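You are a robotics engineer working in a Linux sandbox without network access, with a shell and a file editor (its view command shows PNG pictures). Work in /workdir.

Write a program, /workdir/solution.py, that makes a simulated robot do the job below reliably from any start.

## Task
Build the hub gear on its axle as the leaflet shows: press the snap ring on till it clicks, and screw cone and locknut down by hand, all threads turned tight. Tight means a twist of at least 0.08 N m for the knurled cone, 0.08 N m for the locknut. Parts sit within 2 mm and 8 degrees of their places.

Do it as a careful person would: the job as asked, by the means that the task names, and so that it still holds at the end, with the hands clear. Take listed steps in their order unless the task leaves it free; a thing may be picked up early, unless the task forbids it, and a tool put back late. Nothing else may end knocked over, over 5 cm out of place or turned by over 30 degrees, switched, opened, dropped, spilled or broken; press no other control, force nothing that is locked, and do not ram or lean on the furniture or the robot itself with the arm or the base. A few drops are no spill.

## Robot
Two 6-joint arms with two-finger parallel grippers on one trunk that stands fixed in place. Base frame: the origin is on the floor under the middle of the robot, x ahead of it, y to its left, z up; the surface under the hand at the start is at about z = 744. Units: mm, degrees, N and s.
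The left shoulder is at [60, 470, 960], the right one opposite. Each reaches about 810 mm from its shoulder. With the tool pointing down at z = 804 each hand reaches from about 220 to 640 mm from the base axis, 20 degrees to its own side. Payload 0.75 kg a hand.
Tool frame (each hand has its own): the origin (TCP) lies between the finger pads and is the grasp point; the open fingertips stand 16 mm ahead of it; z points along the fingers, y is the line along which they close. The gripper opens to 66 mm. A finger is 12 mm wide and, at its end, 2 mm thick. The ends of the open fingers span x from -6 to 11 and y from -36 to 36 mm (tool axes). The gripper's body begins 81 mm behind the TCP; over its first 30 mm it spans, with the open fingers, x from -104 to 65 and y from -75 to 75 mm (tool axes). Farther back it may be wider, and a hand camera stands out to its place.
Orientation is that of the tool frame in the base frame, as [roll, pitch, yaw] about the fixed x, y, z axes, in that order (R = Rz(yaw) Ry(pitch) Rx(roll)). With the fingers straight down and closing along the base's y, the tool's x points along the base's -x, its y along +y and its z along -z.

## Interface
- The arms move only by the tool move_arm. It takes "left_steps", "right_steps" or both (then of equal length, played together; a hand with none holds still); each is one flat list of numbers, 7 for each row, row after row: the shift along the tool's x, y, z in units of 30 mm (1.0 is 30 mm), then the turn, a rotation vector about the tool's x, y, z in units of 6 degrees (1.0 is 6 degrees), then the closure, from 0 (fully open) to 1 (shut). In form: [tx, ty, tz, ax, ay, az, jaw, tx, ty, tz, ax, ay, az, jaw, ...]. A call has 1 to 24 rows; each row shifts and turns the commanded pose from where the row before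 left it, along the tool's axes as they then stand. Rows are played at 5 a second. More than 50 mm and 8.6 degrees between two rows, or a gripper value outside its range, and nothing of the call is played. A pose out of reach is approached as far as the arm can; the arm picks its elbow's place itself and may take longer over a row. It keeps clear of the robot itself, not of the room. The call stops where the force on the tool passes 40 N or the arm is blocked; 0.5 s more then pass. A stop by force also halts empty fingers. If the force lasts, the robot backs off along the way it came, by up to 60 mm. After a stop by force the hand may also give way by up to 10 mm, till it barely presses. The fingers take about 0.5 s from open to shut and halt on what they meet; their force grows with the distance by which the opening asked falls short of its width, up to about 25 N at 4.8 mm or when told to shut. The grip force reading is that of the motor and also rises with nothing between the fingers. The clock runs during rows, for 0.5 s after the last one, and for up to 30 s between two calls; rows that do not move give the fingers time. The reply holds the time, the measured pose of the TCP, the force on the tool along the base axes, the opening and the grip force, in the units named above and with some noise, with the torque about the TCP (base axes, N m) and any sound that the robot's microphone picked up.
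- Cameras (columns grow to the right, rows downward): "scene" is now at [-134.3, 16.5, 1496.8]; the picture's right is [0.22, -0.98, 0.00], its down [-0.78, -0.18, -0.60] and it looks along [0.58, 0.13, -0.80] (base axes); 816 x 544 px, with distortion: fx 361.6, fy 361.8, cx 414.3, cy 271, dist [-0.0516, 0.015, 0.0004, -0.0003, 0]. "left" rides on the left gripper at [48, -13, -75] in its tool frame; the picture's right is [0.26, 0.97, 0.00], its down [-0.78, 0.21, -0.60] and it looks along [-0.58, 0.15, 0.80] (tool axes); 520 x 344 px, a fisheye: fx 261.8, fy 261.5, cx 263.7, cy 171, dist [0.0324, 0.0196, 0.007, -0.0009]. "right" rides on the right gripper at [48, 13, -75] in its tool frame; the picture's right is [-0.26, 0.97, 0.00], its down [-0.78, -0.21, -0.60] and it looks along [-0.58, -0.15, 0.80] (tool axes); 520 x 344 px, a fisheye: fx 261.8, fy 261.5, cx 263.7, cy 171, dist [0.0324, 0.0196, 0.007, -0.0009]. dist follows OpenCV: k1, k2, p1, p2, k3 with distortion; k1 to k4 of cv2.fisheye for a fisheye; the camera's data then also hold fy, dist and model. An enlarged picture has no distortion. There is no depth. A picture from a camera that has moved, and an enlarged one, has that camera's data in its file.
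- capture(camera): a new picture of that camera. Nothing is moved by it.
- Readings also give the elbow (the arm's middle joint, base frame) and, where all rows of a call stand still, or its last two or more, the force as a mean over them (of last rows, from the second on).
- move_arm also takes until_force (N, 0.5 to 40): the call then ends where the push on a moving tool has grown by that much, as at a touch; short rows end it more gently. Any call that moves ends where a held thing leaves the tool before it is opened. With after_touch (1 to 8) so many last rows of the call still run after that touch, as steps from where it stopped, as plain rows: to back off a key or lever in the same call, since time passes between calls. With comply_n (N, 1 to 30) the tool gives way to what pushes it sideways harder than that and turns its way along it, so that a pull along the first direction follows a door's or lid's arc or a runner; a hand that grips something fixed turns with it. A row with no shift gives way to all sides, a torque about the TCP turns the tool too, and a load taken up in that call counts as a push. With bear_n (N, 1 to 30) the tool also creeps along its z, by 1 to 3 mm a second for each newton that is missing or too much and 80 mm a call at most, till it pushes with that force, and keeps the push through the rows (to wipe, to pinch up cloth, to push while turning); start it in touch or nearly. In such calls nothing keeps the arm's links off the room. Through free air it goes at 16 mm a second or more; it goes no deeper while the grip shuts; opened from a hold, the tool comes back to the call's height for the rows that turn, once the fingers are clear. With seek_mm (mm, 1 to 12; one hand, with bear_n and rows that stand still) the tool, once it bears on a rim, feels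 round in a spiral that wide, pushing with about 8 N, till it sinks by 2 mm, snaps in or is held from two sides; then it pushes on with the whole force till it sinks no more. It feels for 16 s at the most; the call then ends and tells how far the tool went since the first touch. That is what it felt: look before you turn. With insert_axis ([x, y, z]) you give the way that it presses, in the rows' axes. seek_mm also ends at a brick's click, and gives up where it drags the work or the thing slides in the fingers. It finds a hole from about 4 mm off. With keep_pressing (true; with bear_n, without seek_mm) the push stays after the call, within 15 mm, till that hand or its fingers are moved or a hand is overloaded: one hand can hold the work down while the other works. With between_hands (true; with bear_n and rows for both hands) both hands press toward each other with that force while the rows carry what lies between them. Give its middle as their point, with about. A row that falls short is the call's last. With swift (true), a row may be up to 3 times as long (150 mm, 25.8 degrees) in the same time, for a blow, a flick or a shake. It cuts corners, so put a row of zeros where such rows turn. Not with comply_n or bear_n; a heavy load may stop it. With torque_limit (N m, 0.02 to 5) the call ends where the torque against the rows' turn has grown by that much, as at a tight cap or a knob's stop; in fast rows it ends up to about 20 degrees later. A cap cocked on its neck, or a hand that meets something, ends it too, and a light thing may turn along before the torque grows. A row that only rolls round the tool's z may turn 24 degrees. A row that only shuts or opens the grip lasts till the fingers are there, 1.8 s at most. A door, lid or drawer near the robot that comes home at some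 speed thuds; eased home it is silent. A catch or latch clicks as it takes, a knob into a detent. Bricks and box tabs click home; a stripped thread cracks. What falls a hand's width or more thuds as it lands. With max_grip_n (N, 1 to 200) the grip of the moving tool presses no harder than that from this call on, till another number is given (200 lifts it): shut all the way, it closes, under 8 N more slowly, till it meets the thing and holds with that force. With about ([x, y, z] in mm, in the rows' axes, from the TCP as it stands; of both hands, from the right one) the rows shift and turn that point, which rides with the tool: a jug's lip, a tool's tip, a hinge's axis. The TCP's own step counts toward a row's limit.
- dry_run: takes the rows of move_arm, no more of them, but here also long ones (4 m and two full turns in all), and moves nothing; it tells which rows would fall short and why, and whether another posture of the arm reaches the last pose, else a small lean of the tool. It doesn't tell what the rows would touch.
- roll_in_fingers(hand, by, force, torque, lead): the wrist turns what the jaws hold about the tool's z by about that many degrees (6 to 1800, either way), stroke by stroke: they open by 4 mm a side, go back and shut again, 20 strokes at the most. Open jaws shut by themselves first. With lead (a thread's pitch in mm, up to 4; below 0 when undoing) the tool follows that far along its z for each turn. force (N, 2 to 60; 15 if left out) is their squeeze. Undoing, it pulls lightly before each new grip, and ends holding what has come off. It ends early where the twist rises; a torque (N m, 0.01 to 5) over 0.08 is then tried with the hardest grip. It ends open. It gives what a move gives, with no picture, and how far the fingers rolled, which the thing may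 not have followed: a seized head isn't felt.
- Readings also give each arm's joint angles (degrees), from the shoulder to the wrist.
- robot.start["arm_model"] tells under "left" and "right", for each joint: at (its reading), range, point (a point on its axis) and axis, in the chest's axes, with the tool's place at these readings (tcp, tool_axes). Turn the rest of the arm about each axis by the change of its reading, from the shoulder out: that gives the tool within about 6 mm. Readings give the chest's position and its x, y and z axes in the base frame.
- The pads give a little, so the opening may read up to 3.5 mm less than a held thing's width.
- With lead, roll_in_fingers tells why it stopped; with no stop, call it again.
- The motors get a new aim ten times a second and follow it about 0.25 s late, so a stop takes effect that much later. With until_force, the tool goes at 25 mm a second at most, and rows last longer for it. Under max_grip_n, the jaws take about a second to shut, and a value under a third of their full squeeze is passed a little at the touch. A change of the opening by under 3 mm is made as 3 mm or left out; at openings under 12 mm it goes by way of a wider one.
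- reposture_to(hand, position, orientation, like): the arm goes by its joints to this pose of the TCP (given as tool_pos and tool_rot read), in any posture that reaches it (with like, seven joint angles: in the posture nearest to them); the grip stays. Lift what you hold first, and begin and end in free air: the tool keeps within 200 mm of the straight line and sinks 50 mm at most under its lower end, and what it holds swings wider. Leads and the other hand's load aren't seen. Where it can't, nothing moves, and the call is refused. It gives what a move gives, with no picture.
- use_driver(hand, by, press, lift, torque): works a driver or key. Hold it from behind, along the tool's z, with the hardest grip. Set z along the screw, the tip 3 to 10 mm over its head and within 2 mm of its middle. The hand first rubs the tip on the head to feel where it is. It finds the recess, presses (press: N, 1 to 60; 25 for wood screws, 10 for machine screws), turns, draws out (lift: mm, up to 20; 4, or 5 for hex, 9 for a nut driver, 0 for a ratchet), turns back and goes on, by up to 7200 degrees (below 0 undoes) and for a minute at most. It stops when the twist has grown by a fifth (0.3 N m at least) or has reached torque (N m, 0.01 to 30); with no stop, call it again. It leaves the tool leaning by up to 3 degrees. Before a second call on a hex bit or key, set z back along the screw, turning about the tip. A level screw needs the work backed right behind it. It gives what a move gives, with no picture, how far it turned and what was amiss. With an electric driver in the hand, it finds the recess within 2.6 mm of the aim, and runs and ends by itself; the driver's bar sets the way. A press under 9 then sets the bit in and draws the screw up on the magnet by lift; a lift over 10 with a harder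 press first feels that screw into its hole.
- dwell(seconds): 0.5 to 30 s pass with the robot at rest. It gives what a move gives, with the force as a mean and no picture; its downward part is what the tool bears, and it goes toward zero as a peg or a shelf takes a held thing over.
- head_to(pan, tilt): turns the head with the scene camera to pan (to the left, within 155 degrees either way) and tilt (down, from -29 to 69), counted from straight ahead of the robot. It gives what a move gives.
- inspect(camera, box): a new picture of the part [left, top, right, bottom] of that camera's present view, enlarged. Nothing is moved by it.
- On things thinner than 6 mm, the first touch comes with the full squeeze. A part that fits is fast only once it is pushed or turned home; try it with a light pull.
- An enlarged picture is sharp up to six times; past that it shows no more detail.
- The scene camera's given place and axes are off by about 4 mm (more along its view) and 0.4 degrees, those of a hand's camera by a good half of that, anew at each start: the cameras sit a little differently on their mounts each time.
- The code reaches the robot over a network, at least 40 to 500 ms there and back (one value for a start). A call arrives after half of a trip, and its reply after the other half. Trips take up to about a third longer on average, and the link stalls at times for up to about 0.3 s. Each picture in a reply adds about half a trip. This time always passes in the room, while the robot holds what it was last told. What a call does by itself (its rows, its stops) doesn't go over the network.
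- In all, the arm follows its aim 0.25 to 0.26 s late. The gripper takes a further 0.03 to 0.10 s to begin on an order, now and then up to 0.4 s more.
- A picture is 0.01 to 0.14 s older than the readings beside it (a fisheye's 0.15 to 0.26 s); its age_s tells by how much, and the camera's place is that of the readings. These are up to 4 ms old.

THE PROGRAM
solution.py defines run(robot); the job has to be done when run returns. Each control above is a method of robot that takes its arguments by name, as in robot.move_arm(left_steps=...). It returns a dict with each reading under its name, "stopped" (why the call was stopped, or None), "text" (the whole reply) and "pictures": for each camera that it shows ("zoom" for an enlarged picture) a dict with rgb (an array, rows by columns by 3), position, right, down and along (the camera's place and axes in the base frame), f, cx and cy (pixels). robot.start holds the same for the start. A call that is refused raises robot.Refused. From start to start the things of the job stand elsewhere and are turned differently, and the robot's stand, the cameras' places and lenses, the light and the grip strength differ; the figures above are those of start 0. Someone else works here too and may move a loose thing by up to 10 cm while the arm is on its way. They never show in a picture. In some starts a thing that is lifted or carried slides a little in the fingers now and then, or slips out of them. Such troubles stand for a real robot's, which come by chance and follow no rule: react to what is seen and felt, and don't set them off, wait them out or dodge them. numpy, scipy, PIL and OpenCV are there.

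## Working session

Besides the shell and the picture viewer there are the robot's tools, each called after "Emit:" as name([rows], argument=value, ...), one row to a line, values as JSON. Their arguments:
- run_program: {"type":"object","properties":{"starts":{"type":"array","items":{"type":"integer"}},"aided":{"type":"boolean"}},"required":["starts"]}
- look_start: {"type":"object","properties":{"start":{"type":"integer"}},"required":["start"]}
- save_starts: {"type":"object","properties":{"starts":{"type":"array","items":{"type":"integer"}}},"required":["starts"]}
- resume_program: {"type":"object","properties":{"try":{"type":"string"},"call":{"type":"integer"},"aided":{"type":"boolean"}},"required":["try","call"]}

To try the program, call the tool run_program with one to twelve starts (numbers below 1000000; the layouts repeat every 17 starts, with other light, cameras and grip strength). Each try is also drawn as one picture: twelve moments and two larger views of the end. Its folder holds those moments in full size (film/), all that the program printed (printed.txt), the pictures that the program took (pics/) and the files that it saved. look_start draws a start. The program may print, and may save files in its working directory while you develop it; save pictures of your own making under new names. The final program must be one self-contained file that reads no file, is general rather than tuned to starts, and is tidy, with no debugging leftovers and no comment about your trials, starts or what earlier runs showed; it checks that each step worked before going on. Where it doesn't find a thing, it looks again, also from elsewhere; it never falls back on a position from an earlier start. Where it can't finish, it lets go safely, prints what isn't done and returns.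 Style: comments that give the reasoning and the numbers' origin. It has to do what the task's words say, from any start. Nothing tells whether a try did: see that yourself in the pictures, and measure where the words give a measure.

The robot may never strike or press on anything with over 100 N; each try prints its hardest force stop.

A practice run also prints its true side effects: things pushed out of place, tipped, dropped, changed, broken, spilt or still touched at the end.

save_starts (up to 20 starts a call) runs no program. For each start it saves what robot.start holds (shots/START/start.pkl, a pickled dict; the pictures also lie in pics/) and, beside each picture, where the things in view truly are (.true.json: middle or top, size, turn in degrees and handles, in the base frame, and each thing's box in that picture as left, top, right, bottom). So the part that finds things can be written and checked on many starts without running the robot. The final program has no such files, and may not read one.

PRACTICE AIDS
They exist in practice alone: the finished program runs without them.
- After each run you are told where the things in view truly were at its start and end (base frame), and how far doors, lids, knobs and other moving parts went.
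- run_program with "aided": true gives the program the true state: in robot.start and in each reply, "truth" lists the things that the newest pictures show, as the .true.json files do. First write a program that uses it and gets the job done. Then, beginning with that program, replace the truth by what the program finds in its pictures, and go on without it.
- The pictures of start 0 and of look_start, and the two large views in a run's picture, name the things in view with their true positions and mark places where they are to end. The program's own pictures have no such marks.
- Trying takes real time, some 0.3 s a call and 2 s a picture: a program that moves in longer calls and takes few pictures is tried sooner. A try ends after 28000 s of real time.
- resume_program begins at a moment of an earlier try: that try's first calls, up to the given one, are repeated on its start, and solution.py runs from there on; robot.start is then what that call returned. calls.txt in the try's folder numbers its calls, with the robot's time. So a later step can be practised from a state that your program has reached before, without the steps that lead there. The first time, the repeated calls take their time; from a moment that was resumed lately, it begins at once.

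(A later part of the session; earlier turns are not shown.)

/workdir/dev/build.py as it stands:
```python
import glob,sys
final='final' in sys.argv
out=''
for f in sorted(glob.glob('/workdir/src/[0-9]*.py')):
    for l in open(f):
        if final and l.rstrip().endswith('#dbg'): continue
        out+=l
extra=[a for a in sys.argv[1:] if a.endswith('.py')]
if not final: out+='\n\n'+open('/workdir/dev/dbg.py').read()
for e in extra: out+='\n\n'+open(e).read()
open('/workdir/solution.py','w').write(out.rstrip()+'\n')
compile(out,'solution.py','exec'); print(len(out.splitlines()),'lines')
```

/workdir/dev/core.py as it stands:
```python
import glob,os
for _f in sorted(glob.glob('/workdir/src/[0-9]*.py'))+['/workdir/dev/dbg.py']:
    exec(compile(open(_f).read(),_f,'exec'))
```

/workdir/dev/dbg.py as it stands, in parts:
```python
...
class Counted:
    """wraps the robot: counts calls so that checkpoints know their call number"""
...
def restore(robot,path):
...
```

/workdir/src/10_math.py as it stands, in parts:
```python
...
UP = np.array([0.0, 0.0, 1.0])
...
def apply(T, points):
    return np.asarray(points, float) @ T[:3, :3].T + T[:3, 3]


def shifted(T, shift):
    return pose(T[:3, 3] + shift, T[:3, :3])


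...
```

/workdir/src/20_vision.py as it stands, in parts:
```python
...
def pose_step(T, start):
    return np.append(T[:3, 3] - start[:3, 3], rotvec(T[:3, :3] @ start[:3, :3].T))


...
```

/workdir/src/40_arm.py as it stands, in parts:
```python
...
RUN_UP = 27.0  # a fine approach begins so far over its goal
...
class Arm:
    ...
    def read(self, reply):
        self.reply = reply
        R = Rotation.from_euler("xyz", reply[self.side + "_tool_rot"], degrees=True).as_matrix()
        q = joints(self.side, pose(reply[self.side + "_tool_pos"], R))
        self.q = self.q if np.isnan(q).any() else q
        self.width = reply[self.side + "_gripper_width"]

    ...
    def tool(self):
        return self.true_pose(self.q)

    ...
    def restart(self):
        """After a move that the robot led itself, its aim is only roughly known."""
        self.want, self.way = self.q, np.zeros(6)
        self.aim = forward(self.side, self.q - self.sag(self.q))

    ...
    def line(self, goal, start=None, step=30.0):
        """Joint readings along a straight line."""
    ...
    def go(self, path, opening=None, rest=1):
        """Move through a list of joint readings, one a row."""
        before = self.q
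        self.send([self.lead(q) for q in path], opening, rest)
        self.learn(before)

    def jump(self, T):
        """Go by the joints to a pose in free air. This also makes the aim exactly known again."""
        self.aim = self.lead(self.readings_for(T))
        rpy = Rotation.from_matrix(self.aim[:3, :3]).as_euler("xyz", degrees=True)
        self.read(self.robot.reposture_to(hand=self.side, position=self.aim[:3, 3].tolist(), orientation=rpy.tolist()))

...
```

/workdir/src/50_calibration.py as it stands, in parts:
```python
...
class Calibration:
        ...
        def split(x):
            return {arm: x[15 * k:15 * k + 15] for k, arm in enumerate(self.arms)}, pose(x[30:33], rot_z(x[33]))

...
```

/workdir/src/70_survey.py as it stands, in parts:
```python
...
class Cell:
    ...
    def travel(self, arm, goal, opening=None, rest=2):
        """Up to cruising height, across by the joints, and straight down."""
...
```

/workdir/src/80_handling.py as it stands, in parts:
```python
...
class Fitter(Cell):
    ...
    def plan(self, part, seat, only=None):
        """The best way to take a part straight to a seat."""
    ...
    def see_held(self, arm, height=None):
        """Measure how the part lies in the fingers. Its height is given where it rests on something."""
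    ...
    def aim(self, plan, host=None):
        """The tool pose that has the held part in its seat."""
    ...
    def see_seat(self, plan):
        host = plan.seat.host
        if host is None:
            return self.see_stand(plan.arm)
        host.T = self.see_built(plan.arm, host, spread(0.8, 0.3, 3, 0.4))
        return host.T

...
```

```bash
cd /workdir; cat src/50_calibration.py src/70_survey.py; cat dev/x7.py dev/c4.py dev/x5.py
```

```text
# ---------------------------------------------------------------------------------------------
# Calibration. The hands lie degrees from where they are read. Views of the axle stand from several
# postures give each arm's joint offsets; a view of its own fingers gives the camera's mount.
# ---------------------------------------------------------------------------------------------

TABLE = 744.0
# The spreads that the robot's description gives for offsets, flex and camera mount.
ERROR_SPREAD = np.array([2, 2, 2, 4, 3, 5, 0.5, 0.5, 0.4, 2.5, 2.5, 2.5, 0.3, 0.3, 0.3])


def hand_rotation(bearing, tilt, roll=0.0, sideways=0.0):
    """Fingers down, then swung by tilt toward the bearing. With no roll the camera trails."""
    return rot_z(bearing) @ rot([sideways, 0, 0]) @ rot_y(180 - tilt) @ rot_z(roll)


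def viewpoint(arm, R, point, distance):
    """The tool pose from which the camera sees a point between the fingertips, so far away."""
    eye = arm.mount()[:3, 3]
    return pose(point - R @ (eye + distance * unit(PADS - eye)), R)


class Calibration:
    """Both arms' errors and the axle's pose, fitted to all that the hand cameras have seen."""

    def __init__(self, arms, axle):
        self.arms, self.axle, self.first_guess = arms, axle, axle
        self.stands, self.fingers = [], []

    def solve(self):
        middle = pose([0, 0, 50])

        def split(x):
            return {arm: x[15 * k:15 * k + 15] for k, arm in enumerate(self.arms)}, pose(x[30:33], rot_z(x[33]))

        def misfit(x):
            errors, axle = split(x)
            parts = [e / ERROR_SPREAD for e in errors.values()]
            parts.append(pose_step(axle, self.first_guess)[[0, 1, 2, 5]] / [6, 6, 1, 1])
            for arm, q, seen in self.stands:
                T = arm.true_pose(q, errors[arm]) @ arm.mount(errors[arm]) @ seen
                parts.append(pose_step(T @ middle, axle @ middle) / [0.25, 0.25, 0.25, 0.12, 0.12, 0.12])
            for arm, seen in self.fingers:
                T = arm.mount(errors[arm]) @ seen
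                parts.append(pose_step(T @ pose(PADS), pose(PADS)) / [0.25, 0.25, 0.25, 0.5, 0.5, 0.5])
            return np.concatenate(parts)

        start = np.concatenate([arm.errors for arm in self.arms] + [self.axle[:3, 3], [yaw_of(self.axle)]])
        result = least_squares(misfit, start, loss="soft_l1", f_scale=2.0, max_nfev=25)
        errors, self.axle = split(result.x)
        for arm in self.arms:
            arm.errors = errors[arm]
        self.left = misfit(result.x)[34:]  #dbg

    def see_fingers(self, arm):
        shape = fingers_shape(arm.width)
        view = arm.look(apply(arm.tool, [[3, -38, 16], [3, 38, 16], [0, -38, -12], [0, 38, -12]]), 8)
        guesses = [shifted(arm.tool, depth * view.camera[:3, 2]) for depth in (-6, -4, -2, 0, 2, 4, 6)]
        _, T = slide(view, shape, guesses, 8, shrink=3)
        fit = refine([(view, ())], shape, T, spread(3, 0.3, 0.3), arm.tool, reaches=(10, 8, 5, 3, 2, 2))
        show('fingers', view, [(shape, fit.T)], f'{fit.share:.2f}')  #dbg
        if fit.share > 0.55:
            self.fingers.append((arm, inverse(view.camera) @ fit.T))
        return fit.share > 0.55

    def see_stand(self, arm):
        known = sum(a is arm for a, _, _ in self.stands)
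        doubt = (40, 20, 12)[min(known, 2)]
        corners = [[x, y, 0] for x, y in rectangle(32, 32)] + [[0, 0, AXLE_TOP]]
        view = arm.look(apply(self.axle, corners), doubt * 0.7)
        if view is None:
            return False
        hiders = [arm.fingers(2.0)]
        eye, middle = view.camera[:3, 3], apply(self.axle, [0, 0, 20])
        line = unit(middle - eye)
        guesses = [turned(shifted(self.axle, depth * line), angle * line, eye)
                   for depth in ((-14, -7, 0, 7, 14) if known < 2 else (-5, 0, 5))
                   for angle in ((-9, -6, -3, 0, 3, 6, 9) if known < 2 else (-2, 0, 2))]
        _, T = slide(view, AXLE, guesses, doubt, tags=[PLATE], shrink=3)
        T = refine([(view, hiders)], AXLE, T, spread(20, 4, 4), tags=[PLATE], reaches=(10, 8, 6, 4, 3)).T
        fit = refine([(view, hiders)], AXLE, T, spread(20, 4, 4), reaches=(8, 6, 4, 3, 2, 2))
        show('stand', view, [(AXLE, fit.T, hiders)], f'{fit.share:.2f}')  #dbg
        good = fit.share > 0.45 and fit.count > 100
        if good:
            self.stands.append((arm, view.q, inverse(view.camera) @ fit.T))
        return good

    def viewpoints(self, arm):
        """Postures that differ much in all three wrist joints, since these carry the largest errors."""
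        point = apply(self.axle, [0, 0, 55])
        bearing = heading(point - SHOULDERS[arm.side])
        for tilt, roll, sideways in ((10, 0, 0), (0, 60, 0), (22, 35, 20), (30, 0, 0), (22, -35, -20), (0, -60, 0),
                                     (-8, 0, 0), (15, -30, 20), (15, 30, -20)):
            for more in range(0, 50, 5):
                T = viewpoint(arm, hand_rotation(bearing, tilt + more, roll, sideways), point, 230 + more)
                T[2, 3] = max(T[2, 3], TABLE + AXLE_TOP + 50)
                if arm.room(T) > 3:
                    yield T
                    break


# ---------------------------------------------------------------------------------------------
# Moving about and keeping track of the parts.
# ---------------------------------------------------------------------------------------------

CRUISE = TABLE + AXLE_TOP + 22  # nothing that the hand has or holds travels lower than this


class Cell:
    """The robot at the bench: it travels, looks, and knows where the parts are."""

    def __init__(self, robot):
        self.robot = robot
        self.arms = [Arm(robot, side) for side in SHOULDERS]
        self.bench = self.scene = self.scene_fix = None

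    def start(self):
        for arm in self.arms:
            arm.jump(arm.rest_pose)
        calibration = Calibration(self.arms, self.seek_axle())
        for arm in self.arms:
            self.bench = Bench(calibration.axle)
            seen = 0
            for k, T in enumerate(calibration.viewpoints(arm)):
                self.travel(arm, T, rest=4)
                if sum(a is arm for a, _ in calibration.fingers) < 1 + (k > 2):
                    calibration.see_fingers(arm)
                seen += calibration.see_stand(arm)
                calibration.solve()
                if seen == 7:
                    break
            if seen < 4:
                raise Trouble(f"the {arm.side} hand's camera does not make out the axle stand")
            print(arm.side, arm.errors, calibration.axle[:3, 3], np.abs(calibration.left).max())  #dbg
            self.park(arm)
        self.bench = Bench(calibration.axle)
        self.survey()

    def face(self, point):
        way = point - self.robot.start["pictures"]["scene"]["position"]
        reply = self.robot.head_to(pan=heading(way), tilt=min(69, heading([norm(way[:2]), -way[2]])))
        self.scene = reply["pictures"].get("scene") or self.robot.capture(camera="scene")["pictures"]["scene"]
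        self.scene_fix = np.eye(4)

    def scene_view(self, points):
        box = box_around(self.scene, self.scene_fix @ camera_pose(self.scene), points, 2)
        picture = self.robot.inspect(camera="scene", box=box)["pictures"]["zoom"]
        return View(picture, self.scene_fix @ camera_pose(picture))

    def seek_axle(self):
        """Look over all of the bench that the arms can reach, the middle first."""
        for y in (0, 300, -300):
            self.face(np.array([450, y, TABLE]))
            axle = find_axle(self.scene_view([[450 + a, y + b, TABLE] for a, b in rectangle(260, 310)]))
            if axle is not None:
                self.face(axle[:3, 3])
                return axle
        raise Trouble("the axle stand was not found")

    def raised(self, arm, T):
        """The pose over T at cruising height. Where that is too far off, the hand leans outward."""
        points = hand_points(OPENING)
        if arm.part is not None:
            kind = arm.part.kind
            points = np.vstack([points, apply(arm.held, [polar(kind.radius, a) for a in range(0, 360, 45)])])
        out = unit((T[:3, 3] - SHOULDERS[arm.side]) * [1, 1, 0])
        for lean in range(0, 60, 3):
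            high = turned(T, lean * np.cross(out, UP), apply(T, PADS))
            high = shifted(high, max(0, CRUISE - apply(high, points)[:, 2].min()) * UP)
            if joints(arm.side, high)[2] > 20:
                return high
        raise Trouble("a pose is out of reach")

    def travel(self, arm, goal, opening=None, rest=2):
        """Up to cruising height, across by the joints, and straight down."""
        first, last = self.raised(arm, arm.wanted), self.raised(arm, goal)
        path = arm.line(first)
        start, end = path[-1], arm.readings_for(last)
        count = int(max((np.abs(end - start) / [4, 4, 4, 8, 8, 8]).max(), norm(last[:3, 3] - first[:3, 3]) / 35)) + 1
        for k in range(1, count + 1):
            path.append(arm.readings_for(self.raised(arm, arm.true_pose(start + (end - start) * k / count))))
        # The arm cuts corners, so it pauses before it goes down.
        arm.go(path + [end] + arm.line(goal, last, 20), opening, rest)

    def park(self, arm):
        if norm(arm.tool[:3, 3] - arm.rest_pose[:3, 3]) > 30:
            self.travel(arm, arm.rest_pose, rest=0)

    def take(self, arm):
        """Clear the space for this arm."""
        for other in self.arms:
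            if other is not arm:
                self.park(other)

    def note(self, found):
        """Give the best of the candidates to the parts whose places are not known."""
        for merit, kind, T in sorted(found, key=lambda f: -f[0]):
            lost = [p for p in self.bench.parts if p.kind is kind and p.T is None]
            middle = apply(T, [0, 0, kind.height / 2])
            taken = any(norm((apply(p.T, [0, 0, p.kind.height / 2]) - middle)[:2]) < 0.8 * (p.kind.radius + kind.radius)
                        for p in self.bench.known())
            on_stand = np.abs(apply(inverse(self.bench.axle), middle)[:2]).max() < 32
            if lost and merit > (0.93 if kind is PIN else 0.78) and not taken and not on_stand:
                lost[0].T = T
                print(f'   found {kind.name} {merit:.2f}', apply(inverse(self.bench.axle), T[:3, 3]), round(yaw_of(T)), round(lean_of(T)))  #dbg

    def missing(self):
        return [kind for kind in KINDS if any(p.kind is kind and p.T is None for p in self.bench.parts)]

    def survey(self):
        """Find all loose parts anew: from the head, and with the hands where it sees not all."""
        bench = self.bench
        for arm in self.arms:
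            self.park(arm)
        for part in bench.parts:
            part.T = part.T if part.built else None
        standing = [(AXLE, bench.axle, 1)] + [(p.kind.shape, p.T, 1) for p in bench.known()]
        view = self.scene_view(apply(bench.axle, [[x, y, z] for x, y in rectangle(50, 50) for z in (0, 110)]))
        _, T = slide(view, AXLE, [bench.axle], 25, standing[1:], shrink=1)
        T = refine([(view, standing[1:])], AXLE, T, spread(8, 0.3, 0.6, 5), bench.axle, reaches=(3, 2, 2)).T
        self.scene_fix = bench.axle @ inverse(T) @ self.scene_fix
        found = []
        for x, y in rectangle(85, 105):
            view = self.scene_view(apply(bench.axle, [[x - 20 + a, y + b, 5] for a, b in rectangle(122, 142)]))
            found += spot(view, bench.axle, self.missing(), standing)
        self.note(found)
        for x, y in [(x, y) for x in (-150, -20, 100) for y in (0, 130, -130)]:
            if not self.missing():
                break
            point = apply(bench.axle, [x, y, 0])
            arm = min(self.arms, key=lambda a: norm(point - SHOULDERS[a.side]))
            self.take(arm)
            bearing = heading(point - SHOULDERS[arm.side])
            poses = (viewpoint(arm, hand_rotation(bearing, tilt), point, 250) for tilt in range(-20, 45, 5))
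            self.travel(arm, next(T for T in poses if arm.room(T) > 2), OPENING)
            view = arm.look([point + polar(105, a) for a in range(0, 360, 45)], 1)
            self.note(spot(view, bench.axle, self.missing(), standing + [arm.fingers(2)]))
            show('search', view, [(p.kind.shape, p.T) for p in bench.known()])  #dbg
        print('   missing', [k.name for k in self.missing()])  #dbg


def slidea(a,G):
    s=(a.aim[:3,:3].T@(G-a.aim[:3,3])).round(1); a.aim=a.aim@pose(s)
    a.read(a.robot.move_arm(**{a.side+'_steps':[float(v) for v in [*(s/30),0,0,0,0]]}))
def run(robot):
    arms=[Arm(robot,s) for s in ('left','right')]
    for a in arms: a.jump(a.rest_pose)
    job=Cell.__new__(Cell); out=[]
    for a in arms:
        sg=1 if a.side=='left' else -1
        for r,t,roll,h,b in ((400,0,0,50,-35),(480,8,40,120,-30),(540,0,-60,120,-70),(570,0,0,50,-70),(600,20,0,50,-70),(660,32,0,50,-70)):
            b*=sg
            P=SHOULDERS[a.side]+polar(r,b); P[2]=TABLE+h+16
            T=pose(P,hand_rotation(b,t,roll)); target=apply(T,PADS); ax=np.array([polar(1,b),polar(1,b+90),UP])
            q=a.readings_for(T); R=np.stack([a.readings_for(shifted(T,e))-q for e in ax],1)  # joints per mm r,t,z
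            for cycle in range(6):
                ratio=(1.0,0.5,1.0)[cycle%3]; side=(0.18,0.18,0.1)[cycle%3]*(1 if cycle<3 else -1)
                # elbow advance = ratio * shoulder advance, per mm down
                dr=-(R[2,2]-ratio*R[1,2])/(R[2,0]-ratio*R[1,0])
                line=dr*ax[0]+side*ax[1]+UP
                hs=(22,15,10,6.5,4,2,0,-2)
                at=lambda z:shifted(T,z*line)
                if cycle==0: job.travel(a,at(32))
                else: a.want=a.q; a.go(a.line(at(32),step=12),rest=1)
                a.go(a.line(at(hs[0]),step=12),rest=1)
                rec=[]
                for z0,z in zip(hs,hs[1:]+(None,)):
                    e=apply(a.tool,PADS)-target-z0*line; rec.append(ax@e)
                    if z is None: break
                    slidea(a,a.aim[:3,3]+(z-z0)*line-(0.8 if z0>9 else 0.6)*e)
                out.append(dict(side=a.side,r=r,t=t,cycle=cycle,rec=np.array(rec),dr=dr,elbow=q[2]))
        print(a.trail.T); a.want=a.q; job.travel(a,a.rest_pose)
    pickle.dump(out,open('log.pkl','wb'))
exec(open('/workdir/dev/core.py').read())
import sys
out=pickle.load(open(sys.argv[1],'rb'))
f=lambda v:' '.join('%4.1f'%x for x in v)
for o in out:
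    d=o['rec']
    if o['cycle']<3: print(o['side'][0],o['r'],'%2d'%o['t'],'e%3d'%o['elbow'],o['cycle'],'%5.2f'%o['dr'],'| r',f(d[:,0]),'| t',f(d[:,1]),'| z',f(d[:,2]))
for c in range(3):
    for name,sel in (('bent',lambda o:o['elbow']>60),('straight',lambda o:o['elbow']<=60)):
        D=np.array([o['rec'] for o in out if o['cycle']%3==c and sel(o)]); print(c,name,len(D),*[f(v) + ' |' for v in np.sqrt((D**2).mean(0)).T*10])
def run(robot):
    robot=Counted(robot); t0=time.time()
    job=Fitter(robot); job.start(); checkpoint(robot,job,'start'); print('t',time.time()-t0)
    part=[p for p in job.bench.parts if p.kind is CAGE][0]
    seat=Seat(CAGE,None,pose([0,0,25.5],rot_z(-90)),AXLE_TOP-25.5,4)
    plan=job.pick(job.plan(part,seat)); checkpoint(robot,(job,plan),'picked'); print('t',time.time()-t0)
    job.place(plan); job.release(plan); checkpoint(robot,job,'cage'); print('t',time.time()-t0)
```

```bash
cd /workdir; grep -n -E "approach|pick|attempt|checkpoint|after|miss" runs/024_start0/printed.txt | cut -c1-220 | head -90
```

```text
2:  pick planet pin left cost 3.6 b 60 tilt -10 turn 270 lift 0.0 score 0.61 [363.75 132.86 746.13] 0 [0.06 0.13 0.54 0.26 0.2  6.  ]
3:    approach 0.9 -0.4 [-2.8 -0.4 -1.9] [-2.8 -0.3 -1.4] [-2.5 -0.4 -1.9] [-1.3 -0.3 -0.7] [ 0.4 -0.5  0.3] elbow 96
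6:== checkpoint pin1_held call 141
9:    approach 1.8 -1.4 -0.8 0.7 -0.4 -0.1 [-2.6 -0.  -4. ] [-2.8 -0.1 -0.4] [-2.7 -0.1 -1.1] [-0.9 -0.2 -0.3] [0.4 0.5 1.4] elbow 61
14:    attempt 0: short 6.9
17:    miss [ 0.17 -0.37  6.63  0.08  1.55]
18:    approach 0.3 -1.3 -0.6 0.1 [-0.7  0.1 -2.2] [0.3 0.5 2. ] [0.3 0.7 0.7] [0.5 0.8 0.6] [0.1 0.7 1.1] elbow 62
23:    attempt 1: short -0.1
26:    after [ -1.46   1.43   1.36  -0.01   0.36 -90.42] z 38.43126886468656
27:== checkpoint pin1 call 174
30:  pick planet pin left cost 4.0 b 270 tilt 20 turn 120 lift 2.7 score 0.86 [279.14 -49.15 746.18] 0 [0.06 0.26 0.41 0.3  0.16 6.  ]
31:    approach 2.5 0.6 -0.7 0.4 [-3.2  0.4 -3.6] [-3.5  0.5 -1.9] [-1.9  0.6 -0.7] [-0.4  0.8  0.5] [1.8 0.8 1.3] elbow 78
34:== checkpoint pin2_held call 187
37:    approach -0.6 0.0 [-2.5  0.  -2.4] [-1.8 -0.  -1.4] [-0.5  0.   0.5] [2.4 0.1 2. ] [2.6 0.6 1.9] elbow 97
42:    attempt 0: short 5.0
45:    miss [ 1.88 -3.07  7.16  0.55 -1.44]
46:    approach -2.4 0.8 0.3 0.7 0.1 [-1.5  0.1 -3.7] [-0.7  0.2  1.4] [1.2 0.2 0.9] [0.6 0.4 0.6] [0.4 0.2 0.4] elbow 99
51:    attempt 1: short 1.2
54:    after [ -0.48   0.18   5.98   1.12  -1.33 119.29] z 43.47217904321974
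55:== checkpoint pin2 call 214
58:  pick planet pin left cost 4.8 b 300 tilt 20 turn 348 lift 2.7 score 0.76 [362.52 -79.35 746.18] 0 [0.17 0.21 0.41 0.27 0.23 6.  ]
59:    approach 1.1 0.2 [-3.3  0.2 -4.3] [-1.9  0.6 -1.2] [-1.2  0.3 -0.3] [0.5 0.4 1.2] [2.4 0.3 2.3] elbow 55
62:== checkpoint pin3_held call 225
65:    approach 2.2 0.3 0.3 0.1 [-2.1  0.1 -4.8] [-1.7  0.   0.2] [-1.7 -0.1 -0.3] [-0.3 -0.1 -0.2] [ 2.1 -0.1  2.7] elbow 53
70:    attempt 0: short 4.4
73:    miss [ 0.35 -1.44  7.3  -0.03  0.06]
74:    approach 0.3 -0.1 [-1.  -0.1 -1.8] [-0.  -0.1  1.4] [ 1.  -0.2  1. ] [ 0.6 -0.2  1.1] [ 1.  -0.1  0.8] elbow 53
79:    attempt 1: short 3.4
82:    miss [ 0.51 -0.4   6.99 -0.22  0.41]
83:    approach 2.1 -0.0 [-1.4 -0.  -1.7] [-0.3 -0.3  1.4] [ 1.4 -0.2  1.4] [ 1.8 -0.2  1.2] [ 1.  -0.1  1.5] elbow 54
88:    attempt 2: short 4.2
91:    miss [ 0.33 -0.73  7.05  0.04  0.49]
92:    approach 2.4 -0.1 [-2.3 -0.1 -2.6] [-0.8 -0.9  1.4] [ 0.9 -1.4  1.5] [ 1.9 -1.1  1.6] [ 2.3 -1.2  1.5] elbow 54
97:    attempt 3: short 4.5
100:    miss [ 0.03 -2.22  7.25 -0.42 -0.06]
101:    approach 1.2 -1.2 0.1 [-2.1  0.1 -2.6] [-2.4  0.  -0.7] [-0.7 -0.  -0.3] [1.4 0.1 1.9] [3.6 0.3 3.8] elbow 51
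106:    attempt 4: short 6.9
109:    miss [ 2.59 -2.02  9.81  0.29  1.14]
110:    approach 1.7 -0.3 0.5 0.3 -0.2 [-1.  -0.2 -3.6] [-0.2 -0.3  1.9] [ 1.4 -0.5  2.7] [ 0.6 -0.3  2.1] [ 1.2 -0.4  1.4] elbow 54
115:    attempt 5: short 4.4
118:    miss [-0.34 -1.08  7.48 -0.36 -0.01]
119:    approach 0.7 -0.1 [-2.7 -0.1 -3.3] [-1.9 -0.4 -0.1] [-1.  -0.4 -0.2] [ 1.1 -0.2  1.9] [3.4 0.  3. ] elbow 52
124:    attempt 6: short 5.6
127:    miss [ 1.09 -3.21  6.82  0.4  -0.44]
128:    approach -1.2 -0.5 -0.1 [ 0.3 -0.1 -1.2] [0.3 0.3 1.9] [0.7 0.4 0.9] [0.2 0.6 1.1] [0.  0.6 0.1] elbow 54
133:    attempt 7: short 2.6
136:    miss [ 0.59  0.63  6.93 -0.04  0.59]
139:    after [  0.39   0.73  11.94   0.51   0.26 -11.98] z 49.835152897847706
140:== checkpoint pin3 call 320
143:  pick planet gear left cost 2.5 b 204 tilt 2 turn 120 lift 0.0 score 0.83 [240.81  67.56 746.56] 1 [0.13 0.12 0.25 0.41 0.38 0.14]
144:    approach 0.9 0.6 -0.3 [-2.7 -0.2 -2.2] [-4.  -0.1 -1.5] [-2.  -0.1 -0.7] [-0.7 -0.   0.1] [0.6 0.1 1. ] elbow 96
147:== checkpoint planet1_held call 332
150:    approach 0.6 -0.6 0.5 0.4 -0.6 0.4 0.6 0.5 -1.4 -0.0 [-2.9 -0.  -3. ] [-2.6  0.1 -0.7] [-0.9  0.  -0.5] [0.6 0.1 0.9] [3.5 0.  3. ] elbow 69
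155:    attempt 0: short 13.9
158:    miss [ 1.85 -2.98 12.5  -0.87 -0.38]
159:    approach -0.0 [ 1.2 -0.   0.4] [0.2 0.  0.6] [-0.1  0.3  0.7] [-0.9  0.1 -0.1] [-0.3  0.3 -0.1] elbow 71
164:    attempt 1: short -0.9
167:    after [  0.09  -0.     1.98  -1.49  -0.28 120.24] z 46.07871567875566
168:== checkpoint planet1 call 366
171:  pick planet gear left cost 2.8 b 180 tilt 2 turn 216 lift 0.0 score 0.72 [224.35 100.93 750.18] 0 [0.17 0.07 0.25 0.39 0.47 0.15]
172:    approach 1.1 -0.0 [-2.9  0.  -2.5] [-3.4  0.1 -0.8] [-1.8 -0.1 -0.5] [-0.5 -0.1 -0. ] [ 0.1 -0.   0.2] elbow 106
175:== checkpoint planet2_held call 377
178:    approach -1.8 -0.7 1.1 -0.3 0.5 -0.1 [-3.8 -0.1 -3.3] [-3.1 -0.3 -1.2] [-1.  -0.2 -0.9] [ 0.9 -0.3  1. ] [ 3.7 -0.1  3.6] elbow 80
183:    attempt 0: short 15.4
186:    miss [ 1.42 -3.37 15.14  0.93  1.62]
187:    approach -1.1 -0.8 -0.2 [ 0.1 -0.2 -0.5] [0.5 0.  1.5] [0.2 0.3 0.2] [ 0.6 -0.  -0.3] [-0.2  0.2  0.5] elbow 81
192:    attempt 1: short 2.9
195:    miss [-0.53 -0.23  1.02  0.84  1.56]
196:    approach -1.1 -0.5 -0.0 [-1.6 -0.  -1.8] [-0.7  0.1  0.8] [1.1 0.3 0.6] [1.2 0.4 1.4] [0.9 0.2 1.1] elbow 80
201:    attempt 2: short 9.7
204:    miss [ 0.62 -0.71  9.73  0.52  2.63]
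205:    approach -1.3 -0.4 0.2 [-2.4  0.2 -2.4] [-2.4  0.2 -0.2] [-1.2  0.4 -0.9] [0.6 0.4 0.3] [2.9 0.4 2.1] elbow 80
210:    attempt 3: short 13.9
213:    miss [ 2.54 -3.49 13.53  1.5  -1.2 ]
214:    approach 0.3 0.3 -0.4 -0.4 -0.4 -0.0 [-2.  -0.  -3.5] [-1.2  0.2  1.3] [0.5 0.2 1. ] [2.  0.4 1.5] [1.3 0.1 1. ] elbow 78
219:    attempt 4: short 8.9
222:    miss [ 0.18 -0.69  9.22  0.62  0.31]
223:    approach 1.2 0.9 -0.6 -0.5 0.7 -1.0 0.7 -0.5 -0.1 [-3.6 -0.1 -4.6] [-3.2  0.3 -1.5] [-0.8  0.3 -0.7] [1.6 0.  1.2] [4.  0.3 4.5] elbow 76
228:    attempt 5: short 16.3
231:    miss [ 2.04 -3.35 16.48  0.5   1.07]
232:    approach -0.0 [-0.6 -0.  -0.4] [-0.1 -0.1  0.1] [0.5 0.3 1.4] [0.5 0.2 0.8] [-0.   0.2  0.6] elbow 76
237:    attempt 6: short 1.2
240:    after [  -0.42   -0.61    1.8    -0.18    1.21 -145.53] z 45.606840926718405
241:== checkpoint planet2 call 476
244:  pick planet gear left cost 2.9 b 168 tilt -4 turn 282 lift 0.0 score 0.76 [238.2  -52.13 746.11] 1 [0.17 0.07 0.27 0.43 0.55 0.14]
245:    approach 1.2 -1.1 0.0 [-2.5  0.  -2.7] [-3.   0.  -1.9] [-1.5  0.  -0.2] [0.6 0.1 1.4] [1.7 0.  2. ] elbow 64
248:== checkpoint planet3_held call 489
251:    approach -1.9 -0.9 0.3 -0.1 [-1.1 -0.1 -1.7] [-0.5 -0.1  0.5] [1.3 0.1 1.3] [1.3 0.1 1.5] [ 0.1 -0.   1.4] elbow 64
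256:    attempt 0: short 1.3
259:    after [  0.2   -0.6    1.62   0.88   0.67 -80.04] z 45.26869264024174
```

View /workdir/start0/pics/000_scene.png

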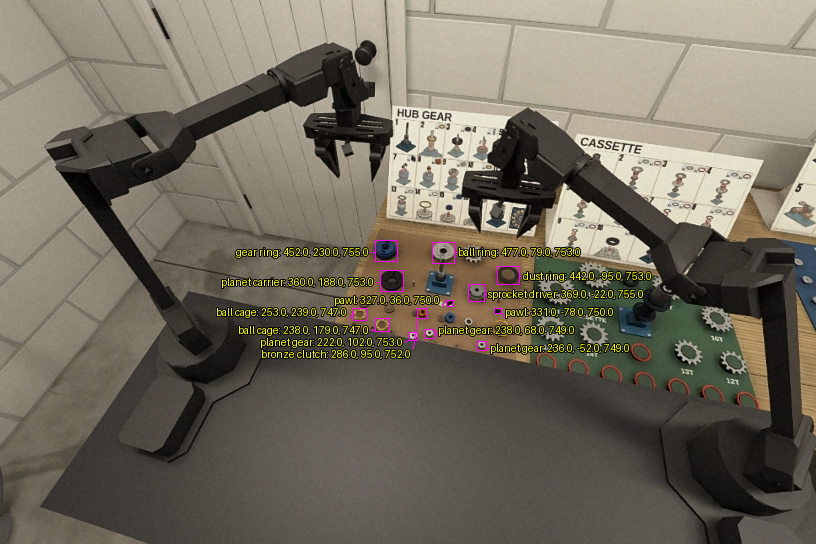

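```bash
cd /workdir; grep -l -E "seek_mm|bear_n|comply_n|until_force" dev/*.py runs/*/calls.txt runs/*/solution.py 2>/dev/null; ls runs; python3 dev/c4.py runs/023_start0/log.pkl | tail -45
```

```text
002_start0
003_start0
004_start0
005_start0
006_start0
006_start1
006_start3
007_start0
008_start0
008_start1
008_start3
008_start4
009_start0
010_start0
011_start0
012_start0
013_start0
014_start0
014_start11
014_start14
014_start2
014_start3
014_start7
015_start0
016_start0
017_start0
018_start0
019_start0
020_start0
021_start0
022_start0
023_start0
024_start0
l 400  0 e107 0  0.24 | r -0.8  0.3 -0.6  0.5  0.4 -0.6  0.0  0.6 | t -0.4  0.6 -0.1  0.5  0.6  0.0 -0.1 -0.3 | z -1.0  0.3  0.2 -1.0 -0.2 -0.2 -0.3  1.1
l 400  0 e107 1  0.10 | r -0.1  1.0 -0.3 -0.3  0.1 -0.2  0.0  0.5 | t  0.3  0.8 -0.3  0.5 -0.2 -0.7 -0.6 -0.1 | z -1.5  0.7  0.5  0.5  0.2  0.0 -0.4  0.4
l 400  0 e107 2  0.24 | r -0.6  0.1 -0.1  0.8 -0.2  0.6  0.5  0.1 | t  1.2 -0.6 -0.4  0.1  0.1  0.6  0.7  0.5 | z  0.6 -0.2  0.1  0.1 -0.4 -0.3 -0.1 -0.1
l 480  8 e 90 0  0.01 | r  0.4  0.1  0.2  0.0 -0.2  0.2  0.6 -0.1 | t  0.9 -0.4 -0.5  0.1 -0.3  0.1  0.4 -0.0 | z  1.1  0.0  0.5  0.4 -0.2 -0.3 -0.2 -0.2
l 480  8 e 90 1 -0.09 | r -0.0 -0.2  0.8 -0.4 -0.2 -0.1 -0.1  0.4 | t  0.4 -0.4 -0.3  0.1  0.5 -0.5 -0.1 -0.0 | z  1.1  0.2 -0.3  0.2 -0.3 -0.7  0.7  0.5
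l 480  8 e 90 2  0.01 | r  1.2 -0.6 -0.1 -0.1 -0.2 -0.0  0.0  0.6 | t  1.1 -0.5  0.2 -0.3 -0.2  0.0 -0.1  0.3 | z  0.8  0.1 -0.4 -0.0  0.9 -0.0  0.1 -0.1
l 540  0 e 59 0 -0.07 | r  0.5 -0.0  0.1 -0.3 -0.6 -1.0 -1.4 -1.6 | t -0.5  0.5 -0.1  0.7 -0.3 -0.2  0.1 -0.1 | z  1.7  0.9  0.3 -0.1 -0.6 -1.7 -1.6 -1.7
l 540  0 e 59 1 -0.13 | r  0.9  0.2 -0.4 -0.5 -1.4 -1.4 -1.8 -1.0 | t  0.1 -0.2  0.3  0.3  0.3  0.2 -1.0 -0.2 | z  2.6  0.8  0.5 -1.2 -0.8 -1.4 -2.6 -2.1
l 540  0 e 59 2 -0.07 | r  0.1  0.6 -1.1 -1.4 -1.8 -2.4 -0.2 -0.3 | t  0.2  0.5  0.1 -0.3 -0.6 -0.1 -0.2 -0.1 | z  0.8  2.3  0.0 -2.4 -2.1 -2.9 -0.3  0.6
l 570  0 e 49 0  0.03 | r  0.1  0.6 -0.4 -0.2  0.1  0.0 -1.2 -0.6 | t  0.3  0.0 -0.1  0.4  0.5 -0.3 -0.2 -0.3 | z  1.6  1.0  0.4 -0.4 -0.3  0.2 -1.0 -0.2
l 570  0 e 49 1 -0.02 | r -1.1 -0.7 -1.0 -1.4 -2.4  0.2 -0.3  0.5 | t  0.1  0.2  0.6 -0.4 -0.2  0.1 -0.1  0.4 | z  0.2  0.4 -1.2 -1.5 -2.7 -0.8  0.2 -0.1
l 570  0 e 49 2  0.03 | r -0.3 -0.0  0.6  0.5 -0.8 -1.5 -1.6 -2.3 | t  0.5  0.1  0.4 -0.5 -0.1 -0.4 -0.3 -0.0 | z  2.7  0.2 -0.0  0.0 -1.4 -1.4 -1.5 -2.4
l 600 20 e 68 0  0.11 | r  0.9 -0.2  0.9 -0.3 -0.3 -0.8 -0.4 -0.0 | t -0.6  0.3  0.2  0.4  0.7 -1.0 -0.6 -0.3 | z  2.5  0.4  0.2 -0.4  0.4 -1.1 -0.4  0.1
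l 600 20 e 68 1  0.04 | r  0.2  0.0 -0.1  0.1  0.4  0.4 -0.0  0.0 | t -0.8 -0.2  0.5  0.5  0.3  0.1 -0.2 -0.2 | z  2.6  1.2 -0.4 -1.0  0.8  0.0  0.2 -0.5
l 600 20 e 68 2  0.11 | r  1.1 -0.2  0.0 -0.0  0.2 -0.4 -0.5 -1.4 | t  0.7 -0.8 -0.4 -0.0  0.1  0.3 -0.1  0.0 | z  2.7 -0.1  0.7 -0.1 -0.2 -0.2  0.3 -1.5
l 660 32 e 58 0  0.11 | r  0.5  0.5 -0.4  0.1 -0.1 -0.8 -1.1 -1.7 | t  0.2  0.0  0.8 -0.8 -0.4 -0.1 -0.2 -0.1 | z  2.6  0.2  0.2 -0.2  0.5 -0.2 -0.3 -1.6
l 660 32 e 58 1  0.05 | r  1.2  0.2 -0.1 -1.0 -1.4 -2.1 -2.2 -0.9 | t -0.3 -0.0  1.0 -0.9 -0.5 -0.1 -0.1  0.5 | z  3.0  0.4 -0.0 -0.4 -2.0 -2.9 -1.7 -1.9
l 660 32 e 58 2  0.11 | r  1.0  0.1  0.2 -0.1 -0.5 -1.1 -1.7 -2.4 | t  0.6 -0.8 -0.2 -0.0  0.1  0.3  0.3  0.0 | z  3.4  0.9 -0.3 -0.1  0.6 -0.3 -2.4 -4.8
r 400  0 e107 0  0.24 | r -0.2  0.4  0.0  0.3 -0.1  0.1  0.5 -0.6 | t  0.3 -0.0  0.4 -0.0 -0.6 -0.2  0.4  0.3 | z  0.2 -0.2 -0.1  0.7 -0.3 -0.3  0.3  0.6
r 400  0 e107 1  0.10 | r  0.2  0.7  0.3 -0.4  0.1 -0.5 -0.3  0.3 | t  1.1 -0.3  0.5  0.0 -0.2 -0.2  0.2 -0.1 | z -0.6  0.4 -0.4 -0.0 -0.2  0.1 -0.2  0.3
r 400  0 e107 2  0.24 | r  0.1  0.2  0.8  0.2 -0.7 -0.5  0.0  0.1 | t  0.4  0.4 -0.2  0.0  0.0  0.4  0.6  0.4 | z -0.4  0.7 -0.8  0.4 -0.1  0.6 -0.3 -0.0
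r 480  8 e 90 0  0.01 | r  0.5 -0.7  0.3 -0.3  0.2  0.4 -0.1  0.2 | t  0.2 -0.1 -0.5 -0.1  0.5 -0.3  0.0  0.4 | z  0.4  0.1 -1.0  0.3  0.5 -0.2  0.2  0.5
r 480  8 e 90 1 -0.09 | r  0.4 -0.0  0.0 -0.2 -0.2  0.1  0.3  0.3 | t -0.9  0.1  0.5 -0.5 -0.1  0.1 -0.1 -0.3 | z -0.3  0.3  0.0 -0.2 -0.4 -0.1  0.5  0.5
r 480  8 e 90 2  0.01 | r  0.3  0.1 -0.3 -0.0  0.1 -0.1 -0.3  0.2 | t -0.9 -0.0  0.4  0.4 -0.6 -0.5 -0.3 -0.2 | z  0.2  0.2 -0.2 -0.2  0.7  0.4 -0.8 -0.2
r 540  0 e 59 0 -0.07 | r  1.4 -0.8 -0.5 -0.6 -0.0  0.1  0.2  0.6 | t  0.4  0.2 -0.1 -0.5 -0.2  0.1  0.4  0.6 | z  1.2  0.3  0.5 -0.8 -0.1 -1.4 -0.2  0.9
r 540  0 e 59 1 -0.13 | r  0.7  0.3  0.0 -0.0 -0.6 -1.5 -1.9 -1.9 | t -0.2  0.2  0.6  0.3 -0.7 -0.3 -0.7 -0.4 | z  2.3 -0.0  0.5  0.3 -1.1 -1.5 -2.2 -2.5
r 540  0 e 59 2 -0.07 | r  1.0 -0.2  0.4 -0.4 -0.2 -0.5  0.0 -0.5 | t -0.0  0.4 -0.8 -0.6 -0.1  0.2  0.2  0.5 | z  1.2  1.0  0.1  0.3  0.2 -0.3 -0.1 -0.2
r 570  0 e 49 0  0.03 | r  0.9  0.0 -0.4 -0.2 -0.4 -1.2 -0.9 -1.7 | t  0.8  0.9  0.4 -0.3 -0.5 -0.3  0.1  0.1 | z  0.2  1.4  0.6 -0.8  0.1 -1.6 -0.4 -2.0
r 570  0 e 49 1 -0.02 | r  1.0  0.2 -0.1 -0.8 -0.7 -2.0 -2.4 -1.2 | t  1.1  0.1 -0.3  0.3 -0.2  0.1 -0.2 -0.0 | z  1.0  1.4 -0.8  0.3 -0.6 -1.8 -2.2 -1.3
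r 570  0 e 49 2  0.03 | r -0.0 -0.1  0.5  0.1 -1.1 -0.8 -2.0 -2.0 | t  1.0  0.5 -0.4  0.1 -0.1 -0.4 -0.3 -0.9 | z  0.7  1.2  1.1  0.1 -0.8 -0.3 -2.8 -2.6
r 600 20 e 68 0  0.11 | r  0.6 -0.0 -0.1 -0.1  0.1 -0.7 -0.2 -0.4 | t  0.5 -0.3  0.5  0.0 -0.2 -0.1 -0.4 -0.1 | z  2.5  0.2  0.4 -0.3 -0.8 -1.2  0.4  0.3
r 600 20 e 68 1  0.04 | r  0.8 -0.0 -0.4 -0.2 -0.1 -0.0 -0.7 -0.8 | t  1.1 -0.2 -0.4  0.1  0.1  0.1 -0.0  0.2 | z  1.5  1.6  0.1 -0.6 -0.9  0.2 -0.8 -0.4
r 600 20 e 68 2  0.11 | r -0.1  0.5  0.1 -0.5 -0.6 -0.0  0.4  0.1 | t  1.3 -0.6  0.0  0.2  0.4  0.3 -0.1 -0.6 | z  2.8  0.8  0.3 -0.7 -1.5 -0.2  0.2 -0.2
r 660 32 e 58 0  0.11 | r  0.3 -0.0  0.1  0.0  0.1 -0.4 -0.7 -1.1 | t -0.2  0.7 -0.2 -0.3 -0.0 -0.4 -0.2 -0.2 | z  1.4  0.7  0.4  0.2  0.1 -0.3 -0.2 -2.6
r 660 32 e 58 1  0.05 | r  0.5  0.3  0.2  0.2 -1.2 -1.8 -1.6 -2.5 | t -0.2  0.7 -0.1 -0.4 -0.0  0.3 -0.1  0.2 | z  2.1  0.9  0.3  0.1 -0.6 -2.1 -1.1 -4.6
r 660 32 e 58 2  0.11 | r -0.0  0.4  0.3 -0.8 -1.2 -1.8 -1.6 -0.8 | t  0.4  0.0 -0.3 -0.3 -0.0 -0.3 -0.1 -0.0 | z  1.3  1.0  0.6  0.1 -1.5 -3.1 -3.6 -1.6
0 bent 12  6.4  3.3  4.7  3.0  2.9  4.0  3.8  3.1 |  5.9  3.2  3.7  2.9  4.0  4.5  3.5  2.6 | 15.2  3.9  4.1  4.6  4.1  5.5  5.3  5.7 |
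0 straight 12  7.0  4.5  3.1  3.7  4.8  7.5 10.0  9.9 |  6.8  4.4  3.2  4.3  3.2  3.3  3.2  2.8 | 20.4  8.5  3.5  5.3  6.2 10.7 10.4 12.0 |
1 bent 12  4.8  4.9  8.1  8.9  4.3  3.6  3.1  4.1 |  7.2  4.9  4.5  3.7  3.2  3.5  2.7  1.9 | 14.0  7.3  6.2 10.0  7.8  3.5  4.2  4.0 |
1 straight 12  8.8  3.3  4.8  6.5 10.4 12.9 15.3 14.7 |  8.1  4.9  6.0  4.6  3.4  2.5  4.9  3.7 | 19.0  8.4  7.4  7.5 11.5 15.8 17.0 21.0 |
2 bent 12  6.1  4.2  3.2  5.8  3.9  5.3  3.5  5.6 |  7.7  5.2  3.6  2.9  3.8  3.6  3.3  3.2 | 14.3  7.4  4.5  3.5  6.7  5.2  3.9  5.1 |
2 straight 12  5.9  2.8  5.0  5.3  7.7 10.8 10.9 13.0 |  5.4  5.0  4.2  3.1  2.7  2.8  2.4  3.4 | 20.7 11.2  4.7  7.4  9.8 13.1 16.2 19.3 |
```

```bash
cd /workdir; cat > dev/x8.py <<'E'
def run(robot):
    robot=Counted(robot); job,plan=restore(robot,'/workdir/runs/024_start0/ck/pin1_held.pkl')
    arm,seat=plan.arm,plan.seat
    job.travel(arm, shifted(job.aim(plan), (seat.mouth + RUN_UP) * UP))
    for off,bear,seek in (((1.5,0),4,3),((0,1.5),4,3),((-1.5,0),3,3),((0,-1.5),3,3),((1.5,1.5),6,4),((-1,-2),2,3)):
        job.see_held(arm); host=job.see_seat(plan)
        goal=job.aim(plan,host); point=arm.held[:3,3]
        T=shifted(goal,np.array([*off,seat.mouth+3]))
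        arm.go(arm.line(T,step=8),rest=2)
        print('before',apply(arm.tool,point)-apply(goal,point))
        axis=arm.tool[:3,:3].T@-UP
        r=robot.move_arm(**{arm.side+'_steps':[0,0,0,0,0,0,1.0]*3},bear_n=bear,seek_mm=seek,insert_axis=[float(v) for v in axis])
        arm.read(r); print(r['text'][:900].split('\n')[0:3], r['stopped'], r['time_s'])
        print('after',apply(arm.tool,point)-apply(goal,point), r[arm.side+'_ft_force'])
        arm.restart()
        job.see_held(arm); host=job.see_seat(plan)
        print('    miss', pose_step(arm.tool @ arm.held, host @ seat.local)[:5])
        arm.go(arm.line(shifted(arm.tool, 25 * UP), step=6), rest=0)
        arm.jump(shifted(goal, (seat.mouth + RUN_UP) * UP))
    print(r['text'])
E
python3 dev/build.py dev/seq.py dev/x8.py
```

```text
1641 lines
```

Emit:
resume_program(try="024_start0", call=141)

```text
start 0: the program ran to its end; ended at 340 s after 51 calls; force stops 0; side effects: planet pin is still touched; picture: runs/025_start0/film.png
truly, at the start (base frame, mm): ball cage middle [253.0, 239.0, 747.0], turned -91.0 degrees; ball cage middle [238.0, 179.0, 747.0], turned -112.0 degrees; planet carrier middle [360.0, 188.0, 753.0], turned -90.0 degrees; planet pin middle [277.0, -48.0, 754.0], turned -105.0 degrees; planet gear middle [222.0, 102.0, 753.0], turned -90.0 degrees; planet pin middle [360.0, -78.0, 754.0], turned -37.0 degrees; planet gear middle [238.0, 68.0, 749.0], turned -84.0 degrees; planet pin middle [361.0, 133.0, 754.0], turned 157.0 degrees; planet gear middle [236.0, -52.0, 749.0], turned -104.0 degrees; gear ring middle [452.0, 230.0, 755.0], turned -98.0 degrees; pawl middle [327.0, 36.0, 750.0], turned 143.0 degrees; pawl middle [331.0, -78.0, 750.0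], turned -73.0 degrees; bronze clutch middle [286.0, 95.0, 752.0], turned -105.0 degrees; ball ring middle [477.0, 79.0, 753.0], turned -89.0 degrees; sprocket driver middle [369.0, -22.0, 755.0], turned -86.0 degrees; dust ring middle [442.0, -95.0, 753.0], turned -90.0 degrees
truly, at the end (base frame, mm): ball cage middle [382.0, 70.0, 776.0], turned -179.0 degrees; ball cage middle [238.0, 179.0, 747.0], turned -112.0 degrees; planet carrier middle [382.0, 70.0, 784.0], turned 122.0 degrees; planet pin middle [277.0, -48.0, 754.0], turned -105.0 degrees; planet gear middle [222.0, 102.0, 753.0], turned -90.0 degrees; planet pin middle [360.0, -78.0, 754.0], turned -37.0 degrees; planet gear middle [238.0, 68.0, 749.0], turned -84.0 degrees; planet pin middle [371.0, 57.0, 823.0], turned -32.0 degrees; planet gear middle [236.0, -52.0, 749.0], turned -104.0 degrees; gear ring middle [452.0, 230.0, 755.0], turned -98.0 degrees; pawl middle [327.0, 36.0, 750.0], turned 143.0 degrees; pawl middle [331.0, -78.0, 750.0], turned -73.0 degrees; bronze clutch middle [286.0, 95.0, 752.0], turned -105.0 degrees; ball ring middle [477.0, 79.0, 753.0], turned -89.0 degrees; sprocket driver middle [369.0, -22.0, 755.0], turned -86.0 degrees; dust ring middle [442.0, -95.0, 753.0], turned -90.0 degrees
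1', 'left_tool_pos: [370.2, 55.1, 816.1]', 'left_tool_rot: [-178.4, -10.6, 53.9]'] None 292.1
after [-1.38  1.02  7.11] [-3.2, 5.7, 3.4]
    held [ 0.1  -0.01 -0.14 -0.02  0.29  0.01] 0.89 0.74 w 4.7 [0.03 0.12 0.34 0.21 0.15 3.99]
    built planet carrier [-0.29 -0.3   0.11  0.12 -0.2  -1.54] 0.53 [0.04 0.04 0.11 0.27 0.26 0.26]
    miss [-1.71  0.84  7.53  0.98  1.41]
    held [-0.   -0.02  0.07  0.1   0.1   0.05] 0.90 0.73 w 4.7 [0.03 0.12 0.34 0.21 0.13 4.  ]
    built planet carrier [ 0.51  0.45 -0.36 -0.04  0.01  0.42] 0.51 [0.04 0.04 0.1  0.27 0.26 0.2 ]
before [ 1.06  0.2  11.71]
['time_s: 314.6', 'left_tool_pos: [371.0, 53.8, 815.5]', 'left_tool_rot: [-178.9, -10.4, 52.8]'] None 314.6
after [-0.26 -0.79  6.92] [-3.8, 7.5, 7.9]
    held [ 0.2  -0.11 -0.43  0.42  0.7  -0.06] 0.87 0.69 w 4.7 [0.03 0.12 0.35 0.22 0.17 3.98]
    built planet carrier [-0.24 -0.49  0.33  0.03 -0.19 -0.35] 0.52 [0.04 0.04 0.1  0.27 0.26 0.25]
    miss [-0.84 -0.4   7.19  1.82  1.66]
    held [-0.01 -0.    0.07  0.03  0.05 -0.07] 0.87 0.67 w 4.7 [0.04 0.13 0.35 0.23 0.15 3.99]
    built planet carrier [ 0.11  0.61 -0.31 -0.06 -0.01  0.7 ] 0.47 [0.04 0.04 0.11 0.27 0.26 0.22]
before [-1.43 -2.7  11.21]
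['time_s: 337.2', 'left_tool_pos: [366.0, 55.4, 815.9]', 'left_tool_rot: [-179.1, -9.7, 53.8]'] None 337.2
after [-5.43  0.61  7.68] [-4.0, 5.5, 1.5]
    held [ 0.07  0.07 -0.12 -0.3   0.11  0.05] 0.83 0.70 w 4.7 [0.04 0.14 0.35 0.25 0.14 3.99]
    built planet carrier [-0.16 -0.38 -0.06 -0.06 -0.09 -2.28] 0.49 [0.04 0.04 0.12 0.28 0.26 0.25]
    miss [-5.86  0.32  8.04  1.4   1.14]
time_s: 337.2
left_tool_pos: [366.0, 55.4, 815.9]
left_tool_rot: [-179.1, -9.7, 53.8]
left_ft_force: [-4.0, 5.5, 1.5]
left_mean force: [0.18, -0.41, 3.9]
left_torque: [-0.04, -0.08, -0.07]
left_gripper_width: 4.7
left_finger_force: 24.9
left_joint angles: [57.0, 44.8, 0.0, 68.5, -9.3, 71.3, -65.8]
left_elbow: [198.0, 256.9, 1131.1]
right_tool_pos: [299.9, -429.4, 1011.3]
right_tool_rot: [179.5, 1.0, -180.0]
right_ft_force: [0.3, 0.8, -0.4]
right_mean force: [-0.01, 0.0, 0.01]
right_torque: [0.0, -0.03, -0.03]
right_gripper_width: 66.0
right_finger_force: 0.1
right_joint angles: [9.3, -21.8, 0.0, 121.3, 0.3, 79.5, 9.3]
right_elbow: [5.0, -479.0, 1261.0]
left joints allow a turn about the tool's z of: [100.0, -240.0]
the left tool went since the first touch: [-3.9, 2.8, 0.0]
chest position: [0.1, 0.0, 960.0]
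chest axes: [[1.0, 0.0, 0.0], [0.0, 1.0, 0.0], [0.0, 0.0, 1.0]]
head pan, tilt: [5.6, 55.2]
```

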